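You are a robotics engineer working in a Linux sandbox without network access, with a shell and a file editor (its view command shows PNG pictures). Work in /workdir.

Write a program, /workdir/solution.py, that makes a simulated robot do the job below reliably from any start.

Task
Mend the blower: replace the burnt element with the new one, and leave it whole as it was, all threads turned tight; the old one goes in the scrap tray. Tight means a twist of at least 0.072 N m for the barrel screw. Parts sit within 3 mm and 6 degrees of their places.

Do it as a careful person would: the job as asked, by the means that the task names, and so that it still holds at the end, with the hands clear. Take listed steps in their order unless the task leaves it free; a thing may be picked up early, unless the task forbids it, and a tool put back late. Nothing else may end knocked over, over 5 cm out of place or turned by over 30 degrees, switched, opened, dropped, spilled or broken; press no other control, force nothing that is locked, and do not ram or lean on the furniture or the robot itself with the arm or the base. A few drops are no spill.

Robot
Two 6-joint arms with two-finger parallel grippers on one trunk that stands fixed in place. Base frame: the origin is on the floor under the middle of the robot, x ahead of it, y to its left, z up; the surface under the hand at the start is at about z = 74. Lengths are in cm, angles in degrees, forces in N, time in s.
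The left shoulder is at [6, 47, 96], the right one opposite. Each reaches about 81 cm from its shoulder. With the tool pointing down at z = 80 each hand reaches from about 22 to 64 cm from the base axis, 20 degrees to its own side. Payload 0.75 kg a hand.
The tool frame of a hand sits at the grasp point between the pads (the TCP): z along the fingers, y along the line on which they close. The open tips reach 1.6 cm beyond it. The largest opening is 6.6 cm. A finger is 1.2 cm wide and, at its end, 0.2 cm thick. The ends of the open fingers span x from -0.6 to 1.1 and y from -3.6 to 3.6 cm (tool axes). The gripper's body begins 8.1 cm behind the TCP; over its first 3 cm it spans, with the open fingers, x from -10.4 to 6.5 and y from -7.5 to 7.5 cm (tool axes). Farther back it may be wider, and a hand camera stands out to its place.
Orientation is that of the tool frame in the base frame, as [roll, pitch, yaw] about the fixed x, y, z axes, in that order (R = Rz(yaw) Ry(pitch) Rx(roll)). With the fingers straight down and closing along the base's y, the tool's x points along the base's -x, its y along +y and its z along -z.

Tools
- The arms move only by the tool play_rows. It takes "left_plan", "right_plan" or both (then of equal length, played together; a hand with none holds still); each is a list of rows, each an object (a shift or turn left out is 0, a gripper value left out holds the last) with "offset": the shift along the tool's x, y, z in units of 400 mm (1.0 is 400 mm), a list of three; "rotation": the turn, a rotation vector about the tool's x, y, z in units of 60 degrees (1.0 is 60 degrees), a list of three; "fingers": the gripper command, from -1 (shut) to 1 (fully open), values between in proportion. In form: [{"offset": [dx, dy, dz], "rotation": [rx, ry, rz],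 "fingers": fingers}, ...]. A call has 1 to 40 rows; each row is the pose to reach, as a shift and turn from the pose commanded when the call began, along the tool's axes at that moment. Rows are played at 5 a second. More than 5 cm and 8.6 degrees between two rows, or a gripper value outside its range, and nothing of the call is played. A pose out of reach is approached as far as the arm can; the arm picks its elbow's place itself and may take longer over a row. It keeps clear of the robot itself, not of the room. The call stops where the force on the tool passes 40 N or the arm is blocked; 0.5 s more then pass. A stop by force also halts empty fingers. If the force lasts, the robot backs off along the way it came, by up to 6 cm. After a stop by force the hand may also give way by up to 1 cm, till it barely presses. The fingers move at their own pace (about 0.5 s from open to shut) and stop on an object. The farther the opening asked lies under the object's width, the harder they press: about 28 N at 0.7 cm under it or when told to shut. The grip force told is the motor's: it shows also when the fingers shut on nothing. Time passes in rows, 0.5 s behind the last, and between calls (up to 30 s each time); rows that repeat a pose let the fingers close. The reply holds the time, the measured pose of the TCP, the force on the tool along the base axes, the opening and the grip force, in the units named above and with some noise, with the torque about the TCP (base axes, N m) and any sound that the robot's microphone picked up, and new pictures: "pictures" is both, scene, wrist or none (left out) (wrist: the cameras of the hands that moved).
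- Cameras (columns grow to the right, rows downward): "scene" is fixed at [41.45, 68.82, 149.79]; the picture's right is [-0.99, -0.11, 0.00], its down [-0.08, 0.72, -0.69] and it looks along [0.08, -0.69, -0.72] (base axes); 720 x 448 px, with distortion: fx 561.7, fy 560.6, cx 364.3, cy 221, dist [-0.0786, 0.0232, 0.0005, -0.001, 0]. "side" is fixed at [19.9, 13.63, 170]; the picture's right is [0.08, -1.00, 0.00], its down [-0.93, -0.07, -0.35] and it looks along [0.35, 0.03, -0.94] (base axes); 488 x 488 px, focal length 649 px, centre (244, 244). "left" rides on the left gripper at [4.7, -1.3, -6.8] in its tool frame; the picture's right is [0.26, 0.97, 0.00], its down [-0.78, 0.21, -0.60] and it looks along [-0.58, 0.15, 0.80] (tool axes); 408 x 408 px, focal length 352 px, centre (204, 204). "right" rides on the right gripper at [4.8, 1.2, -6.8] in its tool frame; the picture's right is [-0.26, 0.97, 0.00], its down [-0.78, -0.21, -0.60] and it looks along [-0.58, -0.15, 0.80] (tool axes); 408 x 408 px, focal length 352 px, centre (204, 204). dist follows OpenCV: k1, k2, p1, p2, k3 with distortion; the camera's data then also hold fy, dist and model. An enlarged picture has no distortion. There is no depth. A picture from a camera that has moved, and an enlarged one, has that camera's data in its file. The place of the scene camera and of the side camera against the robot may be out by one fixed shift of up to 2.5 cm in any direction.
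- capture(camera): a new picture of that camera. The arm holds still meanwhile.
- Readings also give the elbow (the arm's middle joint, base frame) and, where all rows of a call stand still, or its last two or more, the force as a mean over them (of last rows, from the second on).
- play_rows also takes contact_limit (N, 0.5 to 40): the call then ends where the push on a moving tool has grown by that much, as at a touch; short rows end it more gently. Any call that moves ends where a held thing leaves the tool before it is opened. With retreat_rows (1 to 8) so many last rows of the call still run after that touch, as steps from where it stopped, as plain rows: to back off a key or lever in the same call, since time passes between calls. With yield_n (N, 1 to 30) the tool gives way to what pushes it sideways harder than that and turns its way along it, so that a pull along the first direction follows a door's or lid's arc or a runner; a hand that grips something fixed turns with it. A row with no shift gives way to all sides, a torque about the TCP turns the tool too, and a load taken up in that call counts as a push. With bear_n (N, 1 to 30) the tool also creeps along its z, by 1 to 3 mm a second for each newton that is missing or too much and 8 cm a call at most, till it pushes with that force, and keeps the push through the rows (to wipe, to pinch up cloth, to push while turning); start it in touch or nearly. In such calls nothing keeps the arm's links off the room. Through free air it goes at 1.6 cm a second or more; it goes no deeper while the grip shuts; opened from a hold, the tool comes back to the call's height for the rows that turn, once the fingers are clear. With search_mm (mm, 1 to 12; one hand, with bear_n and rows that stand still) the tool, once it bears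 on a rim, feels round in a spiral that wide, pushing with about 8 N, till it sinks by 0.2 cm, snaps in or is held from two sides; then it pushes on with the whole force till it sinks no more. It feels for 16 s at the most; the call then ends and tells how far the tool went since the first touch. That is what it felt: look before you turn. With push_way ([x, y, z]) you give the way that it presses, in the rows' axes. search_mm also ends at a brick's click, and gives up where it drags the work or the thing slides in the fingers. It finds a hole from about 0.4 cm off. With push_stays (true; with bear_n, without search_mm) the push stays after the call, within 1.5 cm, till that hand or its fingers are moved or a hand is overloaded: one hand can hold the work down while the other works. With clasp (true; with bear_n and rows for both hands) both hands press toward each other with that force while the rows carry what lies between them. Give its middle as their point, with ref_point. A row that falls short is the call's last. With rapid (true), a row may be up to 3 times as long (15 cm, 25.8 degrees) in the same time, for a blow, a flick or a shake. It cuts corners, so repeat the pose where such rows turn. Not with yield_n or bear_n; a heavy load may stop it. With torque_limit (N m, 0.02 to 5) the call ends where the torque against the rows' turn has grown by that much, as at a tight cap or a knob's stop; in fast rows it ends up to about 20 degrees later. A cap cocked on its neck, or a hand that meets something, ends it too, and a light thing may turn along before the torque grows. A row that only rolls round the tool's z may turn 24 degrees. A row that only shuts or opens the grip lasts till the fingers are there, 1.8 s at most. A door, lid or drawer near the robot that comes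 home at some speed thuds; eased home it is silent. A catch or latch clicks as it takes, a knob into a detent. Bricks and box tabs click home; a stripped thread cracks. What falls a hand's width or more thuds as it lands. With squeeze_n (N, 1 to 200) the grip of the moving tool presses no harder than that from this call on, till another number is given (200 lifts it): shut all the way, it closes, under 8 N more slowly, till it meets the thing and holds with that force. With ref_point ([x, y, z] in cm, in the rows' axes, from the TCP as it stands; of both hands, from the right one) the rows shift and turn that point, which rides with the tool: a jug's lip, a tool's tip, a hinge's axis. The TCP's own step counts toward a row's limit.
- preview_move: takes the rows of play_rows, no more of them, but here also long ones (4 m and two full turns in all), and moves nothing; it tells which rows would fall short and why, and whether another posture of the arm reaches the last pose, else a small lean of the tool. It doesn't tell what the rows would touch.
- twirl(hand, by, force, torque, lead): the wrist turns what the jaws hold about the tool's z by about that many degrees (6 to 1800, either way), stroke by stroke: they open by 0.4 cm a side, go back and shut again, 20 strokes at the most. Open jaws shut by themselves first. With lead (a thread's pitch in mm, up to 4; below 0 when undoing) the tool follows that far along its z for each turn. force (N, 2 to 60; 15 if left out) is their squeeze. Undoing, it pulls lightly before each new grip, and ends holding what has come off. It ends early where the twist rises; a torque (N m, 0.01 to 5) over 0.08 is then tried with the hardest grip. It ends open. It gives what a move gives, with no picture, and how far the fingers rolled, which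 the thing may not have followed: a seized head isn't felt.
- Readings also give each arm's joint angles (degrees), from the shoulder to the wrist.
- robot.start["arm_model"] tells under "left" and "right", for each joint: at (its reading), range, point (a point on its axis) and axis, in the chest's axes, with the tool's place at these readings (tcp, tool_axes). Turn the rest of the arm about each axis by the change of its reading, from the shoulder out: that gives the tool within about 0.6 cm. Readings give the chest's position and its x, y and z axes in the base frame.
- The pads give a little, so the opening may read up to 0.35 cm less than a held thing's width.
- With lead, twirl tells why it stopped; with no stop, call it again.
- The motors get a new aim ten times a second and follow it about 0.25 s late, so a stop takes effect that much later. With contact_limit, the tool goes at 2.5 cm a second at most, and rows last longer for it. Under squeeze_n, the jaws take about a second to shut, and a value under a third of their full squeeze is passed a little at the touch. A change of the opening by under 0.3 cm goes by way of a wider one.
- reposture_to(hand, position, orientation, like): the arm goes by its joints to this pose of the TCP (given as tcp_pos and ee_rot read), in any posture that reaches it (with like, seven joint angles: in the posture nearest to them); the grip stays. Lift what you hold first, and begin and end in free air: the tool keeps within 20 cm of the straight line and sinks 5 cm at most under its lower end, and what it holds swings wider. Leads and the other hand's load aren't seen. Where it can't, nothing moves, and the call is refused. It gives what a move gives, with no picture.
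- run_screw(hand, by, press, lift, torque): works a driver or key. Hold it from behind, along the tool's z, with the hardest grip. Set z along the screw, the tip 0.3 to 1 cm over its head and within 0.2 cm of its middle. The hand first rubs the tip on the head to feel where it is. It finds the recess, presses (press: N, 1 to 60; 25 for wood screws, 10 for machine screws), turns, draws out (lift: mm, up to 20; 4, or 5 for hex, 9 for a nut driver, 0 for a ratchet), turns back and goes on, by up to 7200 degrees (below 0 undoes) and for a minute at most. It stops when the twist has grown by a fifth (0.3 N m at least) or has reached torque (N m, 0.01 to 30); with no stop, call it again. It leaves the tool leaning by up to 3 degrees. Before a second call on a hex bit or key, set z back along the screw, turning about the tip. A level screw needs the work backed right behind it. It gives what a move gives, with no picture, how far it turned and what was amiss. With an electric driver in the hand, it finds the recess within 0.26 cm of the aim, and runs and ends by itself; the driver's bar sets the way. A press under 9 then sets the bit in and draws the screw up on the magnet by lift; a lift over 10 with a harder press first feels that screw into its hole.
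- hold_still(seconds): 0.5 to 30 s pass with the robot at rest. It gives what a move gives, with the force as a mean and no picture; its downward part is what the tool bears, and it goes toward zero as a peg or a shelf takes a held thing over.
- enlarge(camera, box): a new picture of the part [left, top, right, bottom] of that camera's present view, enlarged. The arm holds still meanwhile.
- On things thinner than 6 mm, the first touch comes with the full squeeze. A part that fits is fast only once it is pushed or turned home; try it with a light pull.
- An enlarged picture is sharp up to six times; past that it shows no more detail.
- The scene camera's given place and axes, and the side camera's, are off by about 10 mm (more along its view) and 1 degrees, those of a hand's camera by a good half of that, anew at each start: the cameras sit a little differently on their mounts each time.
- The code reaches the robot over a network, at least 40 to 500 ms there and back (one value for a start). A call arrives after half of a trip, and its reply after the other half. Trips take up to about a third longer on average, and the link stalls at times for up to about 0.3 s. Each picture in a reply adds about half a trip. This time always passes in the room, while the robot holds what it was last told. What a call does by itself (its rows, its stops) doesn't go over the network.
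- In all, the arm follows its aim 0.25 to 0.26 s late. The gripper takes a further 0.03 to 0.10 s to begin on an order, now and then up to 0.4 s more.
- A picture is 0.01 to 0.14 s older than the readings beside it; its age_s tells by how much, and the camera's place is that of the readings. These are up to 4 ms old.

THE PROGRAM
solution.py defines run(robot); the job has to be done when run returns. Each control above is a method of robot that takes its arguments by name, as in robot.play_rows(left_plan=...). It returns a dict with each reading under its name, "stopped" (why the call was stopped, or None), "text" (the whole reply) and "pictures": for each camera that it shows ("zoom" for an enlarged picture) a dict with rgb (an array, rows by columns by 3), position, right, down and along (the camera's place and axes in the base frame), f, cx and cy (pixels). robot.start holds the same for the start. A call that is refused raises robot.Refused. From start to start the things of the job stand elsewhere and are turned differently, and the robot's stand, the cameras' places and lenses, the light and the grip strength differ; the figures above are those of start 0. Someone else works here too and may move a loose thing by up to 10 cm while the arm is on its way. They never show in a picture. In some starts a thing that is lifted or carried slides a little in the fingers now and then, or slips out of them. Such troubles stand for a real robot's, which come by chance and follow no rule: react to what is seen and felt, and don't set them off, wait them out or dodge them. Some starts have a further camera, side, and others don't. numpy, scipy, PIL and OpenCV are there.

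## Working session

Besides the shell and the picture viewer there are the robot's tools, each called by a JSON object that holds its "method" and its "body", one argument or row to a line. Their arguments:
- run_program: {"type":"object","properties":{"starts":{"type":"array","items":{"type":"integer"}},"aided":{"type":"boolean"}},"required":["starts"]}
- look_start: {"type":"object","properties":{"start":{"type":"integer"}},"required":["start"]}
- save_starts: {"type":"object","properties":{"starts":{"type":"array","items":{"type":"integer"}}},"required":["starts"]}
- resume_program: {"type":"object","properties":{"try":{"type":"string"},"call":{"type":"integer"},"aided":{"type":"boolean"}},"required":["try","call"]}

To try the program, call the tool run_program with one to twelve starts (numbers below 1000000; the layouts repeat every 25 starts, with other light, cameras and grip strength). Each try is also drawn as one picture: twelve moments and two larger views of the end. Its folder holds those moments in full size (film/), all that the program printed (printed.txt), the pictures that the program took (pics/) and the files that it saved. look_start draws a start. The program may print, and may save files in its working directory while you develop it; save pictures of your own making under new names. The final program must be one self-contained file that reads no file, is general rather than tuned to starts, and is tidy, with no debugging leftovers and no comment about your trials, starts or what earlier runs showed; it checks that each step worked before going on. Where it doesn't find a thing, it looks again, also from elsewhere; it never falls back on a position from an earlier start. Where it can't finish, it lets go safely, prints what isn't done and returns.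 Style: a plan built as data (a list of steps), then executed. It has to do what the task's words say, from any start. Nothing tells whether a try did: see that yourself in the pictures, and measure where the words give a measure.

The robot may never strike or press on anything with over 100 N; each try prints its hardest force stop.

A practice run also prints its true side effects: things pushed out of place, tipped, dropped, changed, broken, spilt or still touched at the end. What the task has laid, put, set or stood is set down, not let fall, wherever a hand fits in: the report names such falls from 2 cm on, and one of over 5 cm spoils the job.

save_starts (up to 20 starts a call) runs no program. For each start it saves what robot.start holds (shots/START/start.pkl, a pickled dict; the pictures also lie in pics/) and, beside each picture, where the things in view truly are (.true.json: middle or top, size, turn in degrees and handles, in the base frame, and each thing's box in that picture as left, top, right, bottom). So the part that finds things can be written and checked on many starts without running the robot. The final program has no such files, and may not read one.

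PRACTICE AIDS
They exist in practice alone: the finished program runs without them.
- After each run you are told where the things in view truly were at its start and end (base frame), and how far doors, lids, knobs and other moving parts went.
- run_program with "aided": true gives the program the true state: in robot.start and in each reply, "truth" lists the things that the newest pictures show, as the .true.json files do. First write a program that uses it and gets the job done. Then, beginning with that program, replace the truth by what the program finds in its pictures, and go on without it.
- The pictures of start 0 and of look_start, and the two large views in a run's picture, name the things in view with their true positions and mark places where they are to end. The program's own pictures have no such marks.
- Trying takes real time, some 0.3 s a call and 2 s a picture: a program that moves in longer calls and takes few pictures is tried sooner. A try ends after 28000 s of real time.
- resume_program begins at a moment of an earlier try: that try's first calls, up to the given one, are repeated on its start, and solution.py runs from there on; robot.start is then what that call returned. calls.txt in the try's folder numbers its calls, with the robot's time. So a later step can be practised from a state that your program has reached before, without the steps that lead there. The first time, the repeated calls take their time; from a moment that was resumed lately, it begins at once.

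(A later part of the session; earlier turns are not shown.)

```bash
cd /workdir; cat dev/src/c_shapes.py dev/src/d_models.py dev/src/e_vision.py
```

```text
# ---------------------------------------------------------------- shapes

# What sets a surface off from its surroundings: a mix of red, green and blue that is higher on it.
ANY, PALE, DARK, WARM, COOL, GREEN, NOT_GREEN, NONE = range(8)
TONES = np.array([[0.58, 0.58, 0.58], [0.58, 0.58, 0.58], [-0.58, -0.58, -0.58], [1, 0, -1], [-1, 0, 1],
                  [-1, 1, 0], [1, -1, 0]], np.float32)


def circle(corners=48):
    angles = np.linspace(0, 2 * np.pi, corners, endpoint=False)
    return np.c_[np.cos(angles), np.sin(angles)]


def oblong(length, width, corner=0.01):
    """The outline of a rectangle with rounded corners."""
    angles = np.radians([[quarter + part for part in (0, 30, 60, 90)] for quarter in (0, 90, 180, 270)])
    centres = vec([1, 1], [-1, 1], [-1, -1], [1, -1]) * (vec(length, width) / 2 - corner)
    return (centres[:, None] + corner * np.dstack([np.cos(angles), np.sin(angles)])).reshape(-1, 2)


def skin(rings, tone, marks=(), solid=True):
    """The faces and edges of a surface through a stack of rings, listed from its foot to its top.

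    The tone is that of its outline. Marks name the rings that also show where they are not on the
    outline, each with the tone of what follows it. A solid surface hides what lies behind it.
    """
    rings, marks = np.asarray(rings, float), dict(marks)
    count, corners = rings.shape[:2]
    beside = np.roll(rings, -1, axis=1)
    quads = np.stack([rings[:-1], beside[:-1], beside[1:], rings[1:]], axis=2).reshape(-1, 4, 3)
    face = np.arange(len(quads)).reshape(count - 1, corners)
    below, above = np.vstack([face[:1], face]), np.vstack([face, face[-1:]])
    onward = np.gradient((rings + beside) / 2, axis=0)
    return {"quads": quads, "solid": np.full(len(quads), solid), "dark": np.full(len(quads), tone == DARK),
            "ends": np.vstack([np.stack([rings, beside], 2).reshape(-1, 2, 3), quads[:, [0, 3]]]),
            "faces": np.vstack([np.c_[below.ravel(), above.ravel()],
                                np.c_[np.roll(face, 1, axis=1).ravel(), face.ravel()]]),
            "onward": np.vstack([onward.reshape(-1, 3), np.zeros((len(quads), 3))]),
            "mark": np.r_[np.repeat([marks.get(k, NONE) for k in range(count)], corners),
                          np.full(len(quads), NONE)],
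            "tone": np.full(count * corners + len(quads), tone)}


def loft(outline, profile, tone, at=(0, 0), solid=True):
    """A surface made of one outline at several sizes: the profile lists (scale, z) or (scale, z, mark)."""
    rings = [np.c_[outline * level[0] + at, np.full(len(outline), level[1])] for level in profile]
    return skin(rings, tone, {k: level[2] for k, level in enumerate(profile) if len(level) > 2}, solid)


def lathe(profile, tone, at=(0, 0), solid=True):
    return loft(circle(48 if max(level[0] for level in profile) > 0.6 else 16), profile, tone, at, solid)


def spot(radius, at, z):
    """A dark hole in a level face."""
    return lathe([(radius, z, DARK), (0, z)], NONE, at, solid=False)


def placed(part, R, at):
    return {**part, "quads": part["quads"] @ R.T + at, "ends": part["ends"] @ R.T + at, "onward": part["onward"] @ R.T}


class Model:
    """The surfaces of one rigid thing."""

    def __init__(self, *skins):
        first = np.cumsum([0] + [len(part["quads"]) for part in skins])
        self.faces = np.vstack([part["faces"] + shift for part, shift in zip(skins, first)])
        self.quads, self.solid, self.dark, self.ends, self.onward, self.mark, self.tone = (
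            np.concatenate([part[key] for part in skins])
            for key in ("quads", "solid", "dark", "ends", "onward", "mark", "tone"))
        self.normals = unit(np.cross(self.quads[:, 2] - self.quads[:, 0], self.quads[:, 3] - self.quads[:, 1]))
        self.top = self.quads[..., 2].max()
        self.middle = Z * self.top / 2

    def cloud(self):
        """Points all over the surface; closer together near the origin."""
        quads = self.quads[self.solid]
        points = []
        for a, b, c, d in quads:
            spacing = np.clip(0.1 * min(map(norm, (a, b, c, d))), 0.3, 1)
            u = np.linspace(0, 1, int(max(norm(b - a), norm(c - d)) / spacing) + 2)[:, None, None]
            v = np.linspace(0, 1, int(max(norm(d - a), norm(c - b)) / spacing) + 2)[:, None]
            points.append(((a + u * (b - a)) * (1 - v) + (d + u * (c - d)) * v).reshape(-1, 3))
        points = np.vstack(points)
        return points[np.unique(np.round(points / 0.3), axis=0, return_index=True)[1]]

    def facing(self, eye):
        return np.sum(self.normals * (eye - self.quads[:, 0]), axis=1) > 0

    def edges(self, eye):
        """The edges that show from this point: their ends, the way out across them and their tone."""
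        front = self.facing(eye)[self.faces]
        outline = front[:, 0] != front[:, 1]
        tone = np.where(outline, self.tone, np.where(front[:, 0], self.mark, NONE))
        outward = np.where(outline[:, None], self.normals[self.faces].sum(axis=1), -self.onward)
        shown = (tone != NONE) & (np.linalg.norm(self.ends[:, 1] - self.ends[:, 0], axis=1) > 1e-3)
        return self.ends[shown], outward[shown], tone[shown]


def hidden(points, quads, margin=0.12):
    """Which points, seen from the origin, lie behind one of these faces (which face the origin)."""
    if not len(quads) or not len(points):
        return np.zeros(len(points), bool)
    rays = unit(points).astype(np.float32)
    sides = np.cross(quads, np.roll(quads, -1, axis=1)).astype(np.float32)
    inside = np.ones((len(rays), len(quads)), bool)
    for k in range(4):
        inside &= rays @ sides[:, k].T <= 0
    ray, face = np.nonzero(inside)
    normals = np.cross(quads[face, 2] - quads[face, 0], quads[face, 3] - quads[face, 1])
    slope = np.minimum(np.sum(normals * rays[ray], axis=1), -1e-9)
    depth = np.sum(normals * quads[face, 0], axis=1) / slope
    behind = (depth > 0) & (depth < np.linalg.norm(points[ray], axis=1) - margin)
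    return np.bincount(ray[behind], minlength=len(points)) > 0


# ---------------------------------------------------------------- the kit

# The kit's own frame has x along the blower's handle. Each part of the stack has its origin at
# the middle of its foot, the blower at the middle of the plate on which the stack stands.
PLATE_HEIGHT = 9.5
SCREW_HOLES = vec(0, 3.1, 0), vec(0, -3.1, 0)
BAR_TOP = vec(-11.55, 17.05, 0.6)
MAT_CORNERS = vec(-18.5, -42), vec(15.5, 42)
TRAY_FLOOR = 0.4
TABLE_HEIGHT = 74.9
BEYOND_MAT = np.array([(21 + 0.6 * z, y, z) for y in range(-44, 45, 2) for z in range(0, 22, 2)], float)


def board_model():
    parts = [loft(oblong(33.9, 83.8), [(1, 0, GREEN), (0, 0)], NONE, (-1.5, 0), solid=False),
             loft(oblong(1.77, 6.8, 0.4), [(0, 0), (1, 0), (1, 0.6), (0, 0.6)], WARM, BAR_TOP[:2])]
    parts += [spot(0.225, BAR_TOP[:2] + (0, y), 0.6) for y in (-2.2, 2.2)]
    for x in (6.53, -1.5):
        parts.append(loft(oblong(3.2, 3.2, 0.4), [(0, 0), (1, 0), (1, 0.97), (0, 0.97)], WARM, (x, -16.05)))
        parts += [spot(0.18, (x + hole, -16.05), 0.97) for hole in (-0.6, 0.6)]
    return Model(*parts)


def blower_model():
    handle = loft(oblong(4.07, 3.39, 1.07), [(1, 4.2), (1, 12.88), (0.87, 13.64), (0.62, 13.97), (0, 13.97)], WARM)
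    parts = [loft(oblong(12.95, 13.95, 0.34), [(0, -9.5), (1, -9.5), (1, -8.48), (0, -8.48)], NOT_GREEN),
             lathe([(4.5, -8.48), (4.5, -6.85), (3.84, -6.85)], NONE),
             lathe([(3.84, -6.85, WARM), (4.1, -5.52), (4.1, -1.19, COOL)], WARM),
             lathe([(4.1, -1.19), (4.1, 0), (0, 0)], ANY),
             placed(handle, turn([0, 90, 0]), vec(0, 0, -4.15)),
             loft(oblong(1.98, 1.05, 0.15), [(0, -1.94), (1, -1.94), (1, -1.54), (0, -1.54)], NOT_GREEN, (6.33, 0))]
    for side in (-1, 1):
        parts += [spot(0.255, (0, 3.1 * side), 0), spot(0.17, (0.6 * side, 0), 0)]
        parts += [lathe([(0, 0), (0.245, 0), (0.245, 0.18), (0.12, 0.33), (0, 0.33)], DARK, (1.4 * side, y))
                  for y in (-2.6, 2.6)]
    return Model(*parts)


def pins():
    return [lathe([(0, -0.9), (0.07, -0.87), (0.11, -0.78), (0.11, 0)], WARM, (x, 0)) for x in (-0.6, 0.6)]


def element_model(tone, coil_tone, step_tone):
    return Model(lathe([(0, 0), (1.1, 0), (1.155, 0.06), (1.155, 0.83, step_tone), (1.08, 0.84)], tone),
                 lathe([(1.08, 0.83), (1.08, 4.59)], coil_tone),
                 lathe([(1.08, 4.58), (1.145, 4.59), (1.145, 5.04), (0.99, 5.2), (0, 5.2)], tone), *pins())


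def sleeve_model():
    """The sleeve with the diffuser that sits on it."""
    return Model(lathe([(0, 0), (1.38, 0), (1.38, 5.77, COOL)], WARM),
                 lathe([(1.4, 5.77), (1.4, 6.64), (1.27, 6.8), (0, 6.8)], ANY), spot(0.14, (0, 0), 6.8))


def barrel_model():
    half = np.vstack([[1.96 * heading(angle)[:2] for angle in range(-56, 57, 8)],
                      [(1.09, 3.16), (0.61, 3.635), (-0.61, 3.635), (-1.09, 3.16)]])
    flange = np.vstack([half, -half])
    return Model(lathe([(1.65, 0.35), (1.65, 7.3)], NONE), lathe([(1.44, 7.5), (1.44, 0)], NONE),
                 lathe([(1.65, 7.3), (1.65, 7.42), (1.57, 7.5), (1.44, 7.5, DARK)], ANY),
                 loft(flange, [(1, 0), (1, 0.38)], NONE), loft(flange, [(1, 0.38, PALE), (0.45, 0.38)], NONE),
                 *[lathe([(0.45, 0.39), (0.45, 0.8), (0, 0.8)], NONE, hole[:2]) for hole in SCREW_HOLES])


def guard_model():
    return Model(lathe([(3.75, 0), (4.1, 0), (4.1, 1.17), (2.2, 2.7), (2.155, 5.63), (1.985, 5.8), (1.69, 5.8),
                        (1.73, 2.65), (3.75, 1), (3.75, 0)], DARK))


def nozzle_model():
    return Model(lathe([(0, 0), (1.4, 0), (1.4, 0.58), (1.647, 0.58), (1.647, 1.97), (0.74, 3.4), (0.75, 4.39),
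                        (0.637, 4.4, DARK), (0, 4.4)], ANY))


def driver_model():
    """It stands on its tip. The shaft mirrors what is round it, so its outline is not used."""
    outline = np.sign(circle(32)) * np.abs(circle(32)) ** 0.77 * (0.953, 1)
    fins = [loft(circle(4) * size, [(0, 0), (0.3, 0.03), (0.82, 0.22), (1, 0.45), (1, 1.56)], DARK)
            for size in ((0.3, 0.065), (0.065, 0.3))]
    return Model(*fins, lathe([(0, 1.56), (0.295, 1.56), (0.295, 10.29)], NONE),
                 loft(outline, [(0, 10.29), (0.94, 10.29), (1.19, 10.5), (1.295, 10.8), (1.29, 11.3), (1.195, 12.1),
                                (1.235, 12.69, COOL)], WARM),
                 loft(outline, [(1.235, 12.69), (1.38, 13.5), (1.56, 14.7), (1.585, 16.2), (1.6, 18.77, WARM)], ANY),
                 loft(outline, [(1.6, 18.77), (1.595, 19.7), (1.275, 20.1), (0.95, 20.32), (0.7, 20.4), (0, 20.4)], WARM))


def tray_model():
    outer, inner = oblong(12, 9, 0.72), oblong(11.5, 8.5, 0.5)
    rings = [np.c_[outline, np.full(len(outline), z)] for outline, z in (
        (0 * outer, 0), (0.94 * outer, 0), (outer, 2.8), (inner, 2.8), (0.94 * inner, TRAY_FLOOR), (0 * inner, TRAY_FLOOR))]
    return Model(skin(rings[:4], NOT_GREEN), skin(rings[3:], NONE))


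def hand_model(gap):
    """The two fingers, the gripper's body and the camera, in the tool's frame."""
    knuckle = vec([2.6, 0.6, -8.1], [2.6, 4.4, -8.1], [-3.75, 4.4, -8.1], [-3.75, 0.6, -8.1])
    middle = vec([1.397, 0.394, -2], [1.397, 1.78, -2], [-1.589, 1.78, -2], [-1.589, 0.354, -2])
    tip = vec([0.686, 0, 1.6], [0.686, 0.163, 1.6], [-0.309, 0.163, 1.6], [-0.309, 0, 1.6])
    parts = [loft(oblong(16.9, 15), [(0, -14), (1, -14), (1, -8.1), (0, -8.1)], NONE, (-1.95, 0)),
             loft(oblong(5, 8), [(0, -12), (1, -12), (1, -5), (0, -5)], NONE, (5.8, 0)),
             lathe([(0, -23), (4, -23), (4, -14)], NONE)]
    for side in (1, -1):
        rings = ((np.array([knuckle, middle, tip, [tip.mean(axis=0)] * 4]) + Y * gap / 2) * (1, side, 1))[:, ::side]
        parts += [skin(rings[:2], NONE), skin(rings[1:], DARK)]
    return Model(*parts)


MODELS = {"board": board_model(), "blower": blower_model(), "burnt element": element_model(DARK, DARK, NONE),
          "new element": element_model(PALE, NONE, PALE), "sleeve": sleeve_model(), "barrel": barrel_model(),
          "guard": guard_model(), "nozzle": nozzle_model(), "driver": driver_model(), "tray": tray_model()}
PINS = Model(*pins())


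# ---------------------------------------------------------------- pictures

# The faces that may hide something. A dark edge does not show before a hand, either.
Screen = collections.namedtuple("Screen", "things hands")
NO_SCREEN = Screen(np.zeros((0, 4, 3)), np.zeros((0, 4, 3)))


class View:
    """One picture, and the fitting of a model's edges to it. Poses are in the camera's frame."""

    def __init__(self, picture):
        self.rgb = picture["rgb"].astype(np.float32)
        self.f = picture["f"]
        self.centre = vec(picture["cx"], picture["cy"]) - 0.5
        self.size = vec(*self.rgb.shape[1::-1])
        self.random = np.random.default_rng(0)
        self.slope_maps = {}

    def project(self, points):
        return self.centre + self.f * points[..., :2] / np.maximum(points[..., 2:], 0.5)

    def ray(self, pixels):
        flat = (np.asarray(pixels, float) - self.centre) / self.f
        return unit(np.concatenate([flat, np.ones(flat.shape[:-1] + (1,))], axis=-1))

    def within(self, pixels, border=0):
        return np.all((pixels > border) & (pixels < self.size - 1 - border), axis=-1)

    def colours(self, pixels):
        flat = pixels.reshape(len(pixels), -1, 2).astype(np.float32)
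        found = cv2.remap(self.rgb, flat, None, cv2.INTER_LINEAR, borderMode=cv2.BORDER_REPLICATE)
        return found.reshape(pixels.shape[:-1] + (3,))

    def trace(self, model, p, R, screen, border=3, most=500):
        """Points along the model's visible edges: in its own frame, with their normals and tones."""
        eye = -R.T @ p
        ends, outward, tone = model.edges(eye)
        seen = ends @ R.T + p
        span = np.linalg.norm(seen[:, 1] - seen[:, 0], axis=1)
        pieces = np.ceil(span / 0.5).astype(int)
        edge = np.repeat(np.arange(len(ends)), pieces)
        rank = np.arange(len(edge)) - np.repeat(np.cumsum(pieces) - pieces, pieces)
        shares = (rank[:, None] + [0, 1]) / pieces[edge, None]
        parts = ends[edge, :1] + shares[..., None] * (ends[edge, 1:] - ends[edge, :1])
        seen = parts @ R.T + p
        pixels = self.project(seen)
        way = pixels[:, 1] - pixels[:, 0]
        length = np.linalg.norm(way, axis=1) * (seen[..., 2].min(axis=1) > 1.5)
        length *= self.within(pixels[:, 0], -20) | self.within(pixels[:, 1], -20)
        run = np.r_[0, np.cumsum(length)]
        stations = np.arange(1, run[-1], max(2.5, run[-1] / most))
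        part = np.searchsorted(run, stations) - 1
        share = ((stations - run[part]) / length[part])[:, None]
        local = parts[part, 0] * (1 - share) + parts[part, 1] * share
        points = local @ R.T + p
        normals = unit(way[part, ::-1] * [1, -1])
        out = self.project(points + 0.01 * unit(outward[edge[part]]) @ R.T) - self.project(points)
        normals *= np.where(np.sum(normals * out, axis=1) < 0, -1, 1)[:, None]
        front = model.solid & model.facing(eye)
        own = model.quads[front] @ R.T + p
        keep = self.within(self.project(points), border) & ~hidden(points, own)
        aside = np.c_[normals, np.zeros(len(points))] * points[:, 2:] * 3.5 / self.f
        for side in (-1, 1):
            keep[keep] = ~hidden((points + side * aside)[keep], np.concatenate(screen), 0.25)
        tones = tone[edge[part]]
        dim = keep & np.isin(tones, (ANY, DARK, NOT_GREEN))
        keep[dim] = ~hidden(50 * (points + aside / 2)[dim], np.concatenate([screen.hands, own[model.dark[front]]]))
        return local[keep], normals[keep], tones[keep]

    def shifts(self, points, pivot):
        """How the points' pixels move with a shift of the model and a turn about the pivot."""
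        x, y, z = points.T
        lens = self.f / z[:, None, None] * np.stack([np.c_[z / z, 0 * z, -x / z], np.c_[0 * z, z / z, -y / z]], 1)
        return np.concatenate([lens, np.radians(np.cross((points - pivot)[:, None], lens))], axis=2)

    def slopes(self, blur):
        if blur not in self.slope_maps:
            soft = cv2.GaussianBlur(self.rgb, (0, 0), blur) @ TONES.T
            self.slope_maps[blur] = np.stack(np.gradient(soft, axis=(1, 0)), axis=-1) * blur / 7
        return self.slope_maps[blur]

    def agreement(self, pixels, normals, tones, blur):
        """How well each of many placings of the same edge points lies on edges of the picture."""
        column, row = np.moveaxis(np.clip(pixels + 0.5, 0, self.size - 1).astype(int), -1, 0)
        slope = self.slopes(blur)[row, column, tones]
        across = -np.sum(slope * normals, axis=-1)
        askew = np.abs(slope[..., 0] * normals[..., 1] - slope[..., 1] * normals[..., 0])
        strength = np.maximum(np.where(tones == ANY, 0.7 * np.abs(across), across) - 0.6 * askew, 0)
        return np.mean(strength / (1 + strength) * self.within(pixels), axis=-1)

    def search(self, model, p, R, spread, screen):
        """The shift and turn, among those that the spread allows, at which the model agrees best."""
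        local, normals, tones = self.trace(model, p, R, screen, border=-20, most=220)
        if len(local) < 15:
            return np.zeros(6)
        points = local @ R.T + p
        root = np.linalg.cholesky(spread)
        J = self.shifts(points, p) @ root
        _, reach, modes = np.linalg.svd(J.reshape(-1, 6) / np.sqrt(len(points)), full_matrices=False)
        if reach[0] < 1:
            return np.zeros(6)
        J = (J @ modes.T).reshape(-1, 6).astype(np.float32)
        pixels = self.project(points).astype(np.float32)
        count = int(np.clip(60 * np.prod(np.maximum(reach / 2.5, 1)), 400, 6000))
        trials = 1.3 * self.random.standard_normal((count, 6))
        for blur in (3, 3, 2, 2, 1, 1) if reach[0] > 4 else (2, 1, 1):
            placed = pixels + (trials.astype(np.float32) @ J.T).reshape(len(trials), -1, 2)
            score = self.agreement(placed, normals, tones, blur) - 0.002 * np.sum(trials ** 2, axis=1)
            best = trials[np.argsort(-score)[:30]]
            steps = np.minimum(0.9 * blur / np.maximum(reach, 1e-6), 0.5)
            trials = np.vstack([best, np.repeat(best, 20, axis=0) + steps * self.random.standard_normal((600, 6))])
        return root @ modes.T @ best[0]

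    def scan(self, model, places, R):
        """How well the model agrees with the picture at each of these places, turned as given."""
        seen = self.within(self.project(places), 8) & (places[:, 2] > 3)
        scores = np.zeros(len(places))
        if not seen.any():
            return scores
        cells = (self.project(places) // 110) @ (1, 100)
        for cell in np.unique(cells[seen]):
            group = seen & (cells == cell)
            local, normals, tones = self.trace(model, places[group].mean(axis=0), R, NO_SCREEN, -500, 110)
            if len(local) >= 15:
                pixels = self.project((places[group, None] + local @ R.T).astype(np.float32))
                scores[group] = self.agreement(pixels, normals, tones, 3)
        return scores

    def nearest_edges(self, pixels, normals, tones, reach):
        """How far along its normal each point's edge lies, and how strong it is."""
        steps = np.arange(-reach - 2, reach + 2.01, 0.5)
        line = pixels[:, None] + steps[:, None] * normals[:, None]
        tangents = normals[:, None, ::-1] * [1, -1]
        profile = sum(self.colours(line + k * tangents) for k in (-1, 0, 1)) / 3
        kernel = vec(1, 2.6, 3, 1.9, 0, -1.9, -3, -2.6, -1) / 19.7
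        fall = np.lib.stride_tricks.sliding_window_view(profile, 9, axis=1) @ kernel
        steps = steps[4:-4]
        strength = np.where((tones == ANY)[:, None], np.linalg.norm(fall, axis=2),
                            np.einsum("nkc,nc->nk", fall, TONES[tones]))
        strength = np.where((tones == PALE)[:, None], np.maximum(strength, -0.5 * strength), strength)
        before, peak, after = strength[:, :-2], strength[:, 1:-1], strength[:, 2:]
        merit = np.sqrt(np.clip(peak, 0, 40)) * np.exp(-(steps[1:-1] / reach) ** 2)
        merit *= (peak >= before) & (peak > after)
        best = np.arange(len(pixels)), merit.argmax(axis=1)
        bend = np.minimum(before[best] - 2 * peak[best] + after[best], -1e-6)
        return steps[1:-1][best[1]] + 0.25 * (before[best] - after[best]) / bend, peak[best] * (merit[best] > 0)

    def fit(self, model, p, R, spread, screen):
        """Fits a model that is expected at this pose, give or take the spread (a covariance).

        Returns its shift and turn, their covariance, the share of its edges found, and their number.
        """
        change, prior = self.search(model, p, R, spread, screen), np.linalg.inv(spread)
        for reach, retrace in ((5, True), (4, False), (3, True), (2.5, False), (2, False)):
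            at, axes = p + change[:3], turn(change[3:]) @ R
            if retrace:
                local, normals, tones = self.trace(model, at, axes, screen)
                if len(local) < 15:
                    return np.zeros(6), spread, 0.0, len(local)
            points = local @ axes.T + at
            noise = np.hypot(0.45, 0.012 * self.f / points[:, 2])
            miss, strength = self.nearest_edges(self.project(points), normals, tones, reach + np.median(noise))
            J = np.einsum("ni,nij->nj", normals, self.shifts(points, at))
            miss, start = np.where(strength > 0, miss, 99), change
            for _ in range(4):
                left = (miss - J @ (change - start)) / noise
                trust = np.clip((strength - 1.5) / 6, 0, 1) / (1 + (left / (0.6 * reach)) ** 2) ** 2
                weight = trust / noise ** 2 * min(0.35, 60 / len(points))
                information = prior + (J.T * weight) @ J
                change = np.linalg.solve(information, (J.T * weight) @ (miss + J @ start))
        found = (np.abs(left) < 2) & (strength > 3)
        return change, np.linalg.inv(information), float(found.mean()), len(points)
```

```bash
cd /workdir; cat dev/src/f_world.py dev/src/g_room.py; cat dev/S.py; cat dev/show.py; cat dev/exp.py; nproc; free -g
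```

```text
# ---------------------------------------------------------------- what is known

def play_about(pivot, effect):
    """Restates shifts and turns about a pivot (the columns) as shifts and turns about the origin."""
    return np.vstack([effect[:3] + np.radians(np.cross(pivot, effect[3:].T)).T, effect[3:]])


class Thing:
    """A rigid thing. Its pose is held in the frame of its parent: a thing, an arm, or the base (None)."""

    def __init__(self, name, model, slot):
        self.name, self.model, self.slot = name, model, slot
        self.parent = self.p = self.R = None


class World:
    """One Kalman filter over the errors of both arms and the poses of all things."""

    ARM_SPREAD = np.r_[1, 2, 2.5, 2, 2.5, 2, 0, [0.008] * 4, 0, 0.35, 0.35, 0.8, [0.45] * 3, [0.08] * 3, [0.15] * 3]

    def __init__(self, link):
        self.link = link
        self.left, self.right = self.arms = Arm(link, "left"), Arm(link, "right")
        self.slots = {arm: slice(k * ARM_ERRORS, (k + 1) * ARM_ERRORS) for k, arm in enumerate(self.arms)}
        self.things = {name: Thing(name, model, slice(2 * ARM_ERRORS + 6 * k, 2 * ARM_ERRORS + 6 * k + 6))
                       for k, (name, model) in enumerate(MODELS.items())}
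        self.spread = np.diag(np.r_[self.ARM_SPREAD, self.ARM_SPREAD, np.zeros(6 * len(MODELS))] ** 2)
        self.joints = {arm: arm.q for arm in self.arms}
        self.mounts = {}
        for arm in self.arms:
            p, R = arm.pose()
            at, axes = self.camera_as_read(link.robot.start["pictures"][arm.side])
            self.mounts[arm] = R.T @ (at - p), R.T @ axes

    def __getitem__(self, name):
        return self.things[name]

    @staticmethod
    def camera_as_read(picture):
        return vec(*picture["position"]), orthonormal(np.c_[picture["right"], picture["down"], picture["along"]])

    def put(self, thing, parent, p, R, spread, pivot=ORIGIN):
        """Starts afresh on a thing: its pose in its parent's frame, and how unsure that is."""
        thing.parent, thing.p, thing.R = parent, np.array(p, float), R
        self.spread[thing.slot, :] = self.spread[:, thing.slot] = 0
        self.loosen(thing, spread, pivot)

    def loosen(self, thing, spread, pivot=ORIGIN, axes=UPRIGHT):
        """Allows that a thing has shifted, and turned about a point of its own (in its parent's axes)."""
        effect = play_about(thing.R @ pivot, np.kron(np.eye(2), axes) * spread)
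        self.spread[thing.slot, thing.slot] += effect @ effect.T

    def relative(self, item, base):
        """The present pose of a thing or a hand in the frame of another."""
        self.catch_up()
        (p, R), (at, axes) = self.pose(item), self.pose(base)
        return axes.T @ (p - at), axes.T @ R

    def place_of(self, item, point=ORIGIN):
        p, R = self.relative(item, None)
        return p + R @ point

    def catch_up(self, arm=None, q=None):
        """Takes in the arms' readings. What was learnt of one posture fades as an arm leaves it."""
        for each in self.arms:
            joints = q if each is arm else each.q
            kept = np.exp(-norm((joints - self.joints[each]) * [1, 1, 1, 0.5, 0.5, 0.03]) / 40)
            local = np.arange(self.slots[each].start, self.slots[each].stop)[LOCAL]
            each.errors[LOCAL] *= kept
            self.spread[local, :] *= kept
            self.spread[:, local] *= kept
            self.spread[local, local] += (1 - kept ** 2) * self.ARM_SPREAD[LOCAL] ** 2
            self.joints[each] = joints

    def pose(self, item, change=None):
        """The pose of a thing or a hand in the base frame, if the state were changed so."""
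        change = np.zeros(len(self.spread)) if change is None else change
        if item is None:
            return np.zeros(3), np.eye(3)
        if isinstance(item, Arm):
            return item.pose_at(self.joints[item], item.errors + change[self.slots[item]])
        at, axes = self.pose(item.parent, change)
        own = change[item.slot]
        return at + axes @ (item.p + own[:3]), axes @ turn(own[3:]) @ item.R

    def camera(self, arm, change=None):
        change = np.zeros(len(self.spread)) if change is None else change
        p, R = self.pose(arm, change)
        error = (arm.errors + change[self.slots[arm]])[MOUNT]
        at, axes = self.mounts[arm]
        return p + R @ (at + axes @ error[:3]), R @ axes @ turn(error[3:])

    def seen_from(self, arm, item, change=None):
        (p, R), (eye, axes) = self.pose(item, change), self.camera(arm, change)
        return axes.T @ (p - eye), axes.T @ R

    def sensitivity(self, arm, item, change):
        """How a thing's pose before a camera changes with the state."""
        p, R = self.seen_from(arm, item, change)
        owners, A = {arm}, np.zeros((6, len(change)))
        link = item
        while link is not None:
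            owners.add(link)
            link = getattr(link, "parent", None)
        for owner in owners:
            slot = self.slots[owner] if isinstance(owner, Arm) else owner.slot
            for k in range(slot.start, slot.stop):
                probe = change.copy()
                probe[k] += 1e-3
                at, axes = self.seen_from(arm, item, probe)
                skew = axes @ R.T
                A[:, k] = np.r_[at - p, np.degrees([skew[2, 1], skew[0, 2], skew[1, 0]])] / 1e-3
        return p, R, A

    def screen(self, arm, view, but):
        """The faces of all else that may hide something from this camera."""
        def faces(item, model):
            p, R = self.seen_from(arm, item)
            quads = model.quads[model.solid & model.facing(-R.T @ p)] @ R.T + p
            pixels = view.project(quads)
            return quads[np.all((pixels.max(axis=1) > -25) & (pixels.min(axis=1) < view.size + 25), axis=1)
                         & (quads[..., 2].max(axis=1) > 0.5)
                         | (quads[..., 2].min(axis=1) < 0.5) & (quads[..., 2].max(axis=1) > 0.5)]

        things = [faces(thing, thing.model) for thing in self.things.values() if thing.p is not None and thing is not but]
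        hands = [faces(hand, hand_model(hand.gap)) for hand in self.arms if hand is not but]
        return Screen(np.concatenate([NO_SCREEN.things, *things]), np.concatenate(hands))

    def accept(self, arm, picture):
        """Makes a hand camera's picture the present one."""
        at, axes = self.camera_as_read(picture)
        R = axes @ self.mounts[arm][1].T
        self.catch_up(arm, arm.chain.polish(at - R @ self.mounts[arm][0], R, arm.q, damping=1e-3))
        return View(picture)

    def snap(self, arm, around=None, width=None):
        """A new picture; with a point and a width in cm, an enlarged one of that part."""
        if around is None:
            return self.accept(arm, self.link.call("capture", camera=arm.side)["pictures"][arm.side])
        self.catch_up()
        whole = View(self.link.robot.start["pictures"][arm.side])
        eye, axes = self.camera(arm)
        point = axes.T @ (around - eye)
        half = np.clip(whole.f * width / 2 / max(point[2], 1), 35, whole.size.min() / 2)
        middle = np.clip(whole.project(point), half, whole.size - half)
        box = np.r_[middle - half, middle + half].round().astype(int).tolist()
        return self.accept(arm, self.link.call("enlarge", camera=arm.side, box=box)["pictures"]["zoom"])

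    def observe(self, arm, view, item, needed=0.4):
        """Fits a thing, or a hand's fingers, in a picture; learns from it if enough of it is found.

        Returns the share of its edges that were found, or None if it is not in view.
        """
        model = hand_model(item.gap) if isinstance(item, Arm) else item.model
        change = np.zeros(len(self.spread))
        p, R, A = self.sensitivity(arm, item, change)
        jitter = np.diag(vec(0.008, 0.008, 0.02, 0.03, 0.03, 0.03) ** 2)
        spread = A @ self.spread @ A.T + jitter
        step, narrowed, found, count = view.fit(model, p, R, spread, self.screen(arm, view, item))
        if count < 15:
            return None
        if found < needed or step @ np.linalg.solve(spread, step) > 45:
            return min(found, 0.99 * needed)
        seen, seen_axes = p + step[:3], turn(step[3:]) @ R
        for attempt in range(2 if norm(step) > 1 else 1):
            if attempt:
                p, R, A = self.sensitivity(arm, item, change)
            spread = A @ self.spread @ A.T + jitter
            gain = np.linalg.solve(spread, A @ self.spread).T
            change = gain @ (np.r_[seen - p, rotvec(seen_axes @ R.T)] + A @ change)
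            if not attempt:
                learnt = np.linalg.inv(narrowed) - np.linalg.inv(spread)
        self.spread -= gain @ (spread - np.linalg.inv(np.linalg.inv(spread) + learnt)) @ gain.T
        self.spread = (self.spread + self.spread.T) / 2
        for each in self.arms:
            each.errors += change[self.slots[each]]
        for thing in self.things.values():
            if thing.p is not None:
                thing.p, thing.R = thing.p + change[thing.slot][:3], turn(change[thing.slot][3:]) @ thing.R
        return found

    def find(self, arm, view, thing, rests, centre, radius, depth=0.15):
        """Searches a picture for a thing that rests on the mat, around a place in its parent's frame.

        The rests list the ways it may rest: the height of its middle, and its axes.
        """
        base, base_axes = self.seen_from(arm, thing.parent)
        steps = np.arange(-radius, radius, 0.014 * norm(base + base_axes @ centre))
        grid = np.array([(x, y, 0) for x in steps for y in steps if np.hypot(x, y) < radius]) + centre * (1, 1, 0)
        model, screen = thing.model, self.screen(arm, view, thing)
        scores = np.array([view.scan(model, base + (grid + height * Z - R @ model.middle) @ base_axes.T, base_axes @ R)
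                           for height, R in rests])
        spread = vec(0.5 + depth / 2, 0.5 + depth / 2, depth, 1 + 2 * depth, 1 + 2 * depth, 6)
        best = 0.6, None, None
        for _ in range(6):
            way, place = np.unravel_index(scores.argmax(), scores.shape)
            height, R = rests[way]
            p = grid[place] + height * Z - R @ model.middle
            effect = np.kron(np.eye(2), base_axes) @ play_about(R @ model.middle, np.diag(spread))
            step, _, found, count = view.fit(model, base + base_axes @ p, base_axes @ R, effect @ effect.T, screen)
            whole = len(view.trace(model, base + base_axes @ p, base_axes @ R, NO_SCREEN, -500)[0])
            if count > 0.6 * whole and found > best[0]:
                best = found, p + base_axes.T @ step[:3] * (1, 1, 0), turn(base_axes.T @ step[3:] * Z) @ R
            alike = [norm(rotvec(R.T @ other)) < 50 for _, other in rests]
            scores[np.ix_(alike, np.linalg.norm(grid - grid[place], axis=1) < 2.5)] = 0
        if best[1] is not None:
            self.put(thing, thing.parent, best[1], best[2], spread, model.middle)
        return best[1] is not None

    def pin_scores(self, arm, view, thing, flips):
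        """How well an element's pins show for each way of turning it about its middle."""
        p, R = self.seen_from(arm, thing)
        model, screen, scores = thing.model, self.screen(arm, view, thing), []
        for flip in flips:
            at, axes = p + R @ (model.middle - flip @ model.middle), R @ flip
            body = model.quads[model.facing(-axes.T @ at) & (model.quads[..., 2].min(axis=1) >= 0)] @ axes.T + at
            _, _, found, count = view.fit(PINS, at, axes, np.diag(vec(0.04, 0.04, 0.04, 1, 1, 1) ** 2),
                                          Screen(np.concatenate([screen.things, body]), screen.hands))
            scores.append(found * count / (count + 30))
        return np.array(scores)


# ---------------------------------------------------------------- keeping clear

class Room:
    """The free space round one hand and what it holds, as it is now."""

    def __init__(self, world, arm, gap=None, but=()):
        world.catch_up()
        self.arm = arm
        self.own, others = [hand_model(arm.gap if gap is None else gap).cloud], [np.full((1, 3), 999.0)]
        for thing in world.things.values():
            if thing.p is None or thing in but:
                continue
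            p, R = (thing.p, thing.R) if thing.parent is arm else world.pose(thing)
            (self.own if thing.parent is arm else others).append(thing.model.cloud @ R.T + p)
        for hand in world.arms:
            if hand is not arm and hand not in but:
                p, R = world.pose(hand)
                others.append(hand_model(hand.gap).cloud @ R.T + p)
        self.floor = TABLE_HEIGHT
        if world["board"].p is not None:
            p, R = world.pose(world["board"])
            self.floor = p[2]
            others.append(BEYOND_MAT @ R.T + p)
        self.own, self.others = np.vstack(self.own), cKDTree(np.vstack(others))

    def clearance(self, p, R, most=3.0):
        """The least distance to another thing, with the tool at this pose."""
        return min(self.others.query(self.own @ R.T + p, distance_upper_bound=most)[0].min(), most)

    def height(self, p, R):
        return (self.own @ R[2]).min() + p[2] - self.floor

    def is_free(self, stops, margin):
        """Whether the way through these joint angles is free; its ends may be as tight as they are."""
        ends = [self.arm.pose_at(q) for q in (stops[0], stops[-1])]
        room = [min(self.clearance(*end), self.height(*end)) for end in ends]
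        for a, b in zip(stops, stops[1:]):
            count = int(np.abs((b - a) * (1, 1, 1, 0.4, 0.5, 0.25)).max() / 2) + 2
            for share in np.linspace(0, 1, count):
                p, R = self.arm.pose_at(a + (b - a) * share)
                needed = min([margin] + [0.85 * free + 0.15 * norm(p - end[0]) for free, end in zip(room, ends)])
                if min(self.clearance(p, R, margin), self.height(p, R)) < needed:
                    return False
        return True

    def aloft(self, q, lift, back):
        """Joint angles for the same axes, higher up and nearer to the shoulder."""
        p, R = self.arm.pose_at(q)
        inward = unit((self.arm.chain.shoulder - p) * (1, 1, 0))
        for extra in range(0, 30, 2):
            raised = self.arm.joints_for(p + lift * Z + (back + extra) * inward, R, q)
            if raised is not None:
                return raised
        return q

    def route(self, goal):
        """Joint angles through which the hand gets to the goal without touching anything."""
        start = self.arm.q
        for margin in (2.5, 1.2):
            for rise, fall, back in ((0, 0, 0), (5, 0, 0), (0, 5, 0), (5, 5, 0), (12, 0, 0), (0, 12, 0), (12, 12, 0),
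                                     (3, 3, 10), (22, 5, 0), (5, 22, 0), (12, 12, 12), (22, 22, 0), (22, 22, 12)):
                stops = [start] + [self.aloft(q, lift, back) for q, lift in ((start, rise), (goal, fall)) if lift]
                if self.is_free(stops + [goal], margin):
                    return stops[1:] + [goal]
        raise Trouble(f"there is no free way for the {self.arm.side} hand")
import glob,pickle,sys,time
for _f in sorted(glob.glob('/workdir/dev/src/[a-y]_*.py')): exec(compile(open(_f).read(),_f,'exec'))
np.set_printoptions(precision=2,suppress=True,linewidth=200)
START=pickle.load(open('/workdir/shots/0/start.pkl','rb'))
def slim(r): return {k:v for k,v in r.items() if k not in('pictures','text')}
def arms(robot):
    if 'arm_model' not in robot.start: robot.start['arm_model']=START['arm_model']
    k=Link(robot); return k,Arm(k,'left'),Arm(k,'right')
def truth(k,name):
    return [t for t in k.readings.get('truth',[]) if name in t['name'] and 'centre' in t]
def brief(k,name): print('     ',[(t['name'][:9],t['centre'],t['yaw'],t['tilt']) for t in truth(k,name)])
def extra(k):
    L=[l for l in k.readings['text'].split('\n') if not l.startswith(('time:','left_','right_','chest','left joints','right joints'))]
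    if L: print('   TEXT',L)
def show(A,tag=''):
    print(tag,'t',A.link.readings['time'],A.read('tcp_pos'),A.read('ee_rot'),'F',A.read('wrist_force'),'M',A.read('moment'),'gap',A.gap,A.link.readings['stopped'] or '')
def Rm(e): return Rotation.from_euler('xyz',e,degrees=True).as_matrix()
def spin(A,tip,ax,ang,P=None,step=8.,dz=0):
    p0,R0=A.pose(); P=p0+R0@tip if P is None else P; a=R0@ax; n=int(max(1,np.ceil(abs(ang)/step))); Q=[]; q=A.q
    for i in range(1,n+1):
        R=turn(a*ang*i/n)@R0; q=A.reach(P+a*dz*i/n-R@tip,R,q); Q.append(q)
    return Q
def cal0(L):
    L.errors[OFFSETS]=[0.3,0.45,-2.2,0,-2.1,0.4]
    G=turn([1.5,1.5,0])@downward(180); tip=vec(0,.05,12.85); S=vec(45.13,27.69,85.3)+[.09,.08,0]
    q=L.chain.solve(S-G@tip,G); p,R=L.pose_at(q); L.errors[18:21]=vec(45.5,27.1,85.2)-p-R@tip
    return L.errors[18:21],R[:,2]
def tr(k,*names):
    out=[]
    for n in names:
        for t in truth(k,n): out.append('%s %s y%s t%s'%(t['name'].split()[-1][:4],t['centre'],t['yaw'],t['tilt']))
    print('    ','; '.join(out),(k.readings['stopped'] or '')[:60],[l for l in k.readings['text'].split('\n') if 'heard' in l] or '')
# python3 dev/show.py run cols size call...   (overlay of logged views; no calls: all)
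exec(open('/workdir/dev/tune.py').read())
run=glob.glob('/workdir/runs/%s*'%sys.argv[1])[0]; L=pickle.load(open(run+'/log.pkl','rb')); sel=sys.argv[4:]
def want(c): return not sel or any((int(s.split('-')[0])<=c<=int(s.split('-')[-1])) for s in sel)
ims=[];lab=[]
for e in L:
    if not want(e['call']): continue
    v=View(e['view']); names=[i[0] for i in e['items']]
    items=[(MODELS[n],*pr) for n,pr in e['all'].items() if n in names]; extra=[(MODELS[n],*pr) for n,pr in e['all'].items() if n not in names]
    for side,(g,p,R) in zip(('left','right'),e['hands']): (items if side+' hand' in names else extra).append((hand_model(g),p,R))
    if os.environ.get('RAW'): items=items[:0]; ims.append(v.rgb.astype(np.uint8))
    else: ims.append(overlay(v,items,scale=int(sys.argv[3])/v.size.max(),extra=extra,gamma=.8))
    lab.append('%d %s '%(e['call'],e['arm'][0])+' '.join('%s%.0f'%(i[0][:3],100*i[5]) for i in e['items'] if i[5] is not None))
mont(ims,'/workdir/pics/a.png',int(sys.argv[2]),int(sys.argv[3]),lab)
def experiment(job):
    w=job.world; L=job.left; n=w['nozzle']
    HOLDS['nozzle']=Hold(5.25,1.3,1.4,200)
    job.grip_from_above(n,lambda rest:job.look_at_blower(n))
    p,R=L.pose()
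    for d in (.3,.6,.9,1.2,1.5,1.8,2.1):
        r=L.nudge(p-d*Z,R,free=False)
        print(d,L.pose()[0]-p,L.read('wrist_force'),L.gap,[t['centre'] for t in r['truth'] if t['name']=='nozzle'])
        if 'snap' in r['text']: break
    for d in (0,-.3,-.6,-.9,-1.2):
        r=L.nudge(p-d*Z,R,free=False)
        print(d,L.pose()[0]-p,L.read('wrist_force'),[t['centre'] for t in r['truth'] if t['name']=='nozzle'])
2
               total        used        free      shared  buff/cache   available
Mem:               3           0           3           0           0           3
Swap:              0           0           0
```

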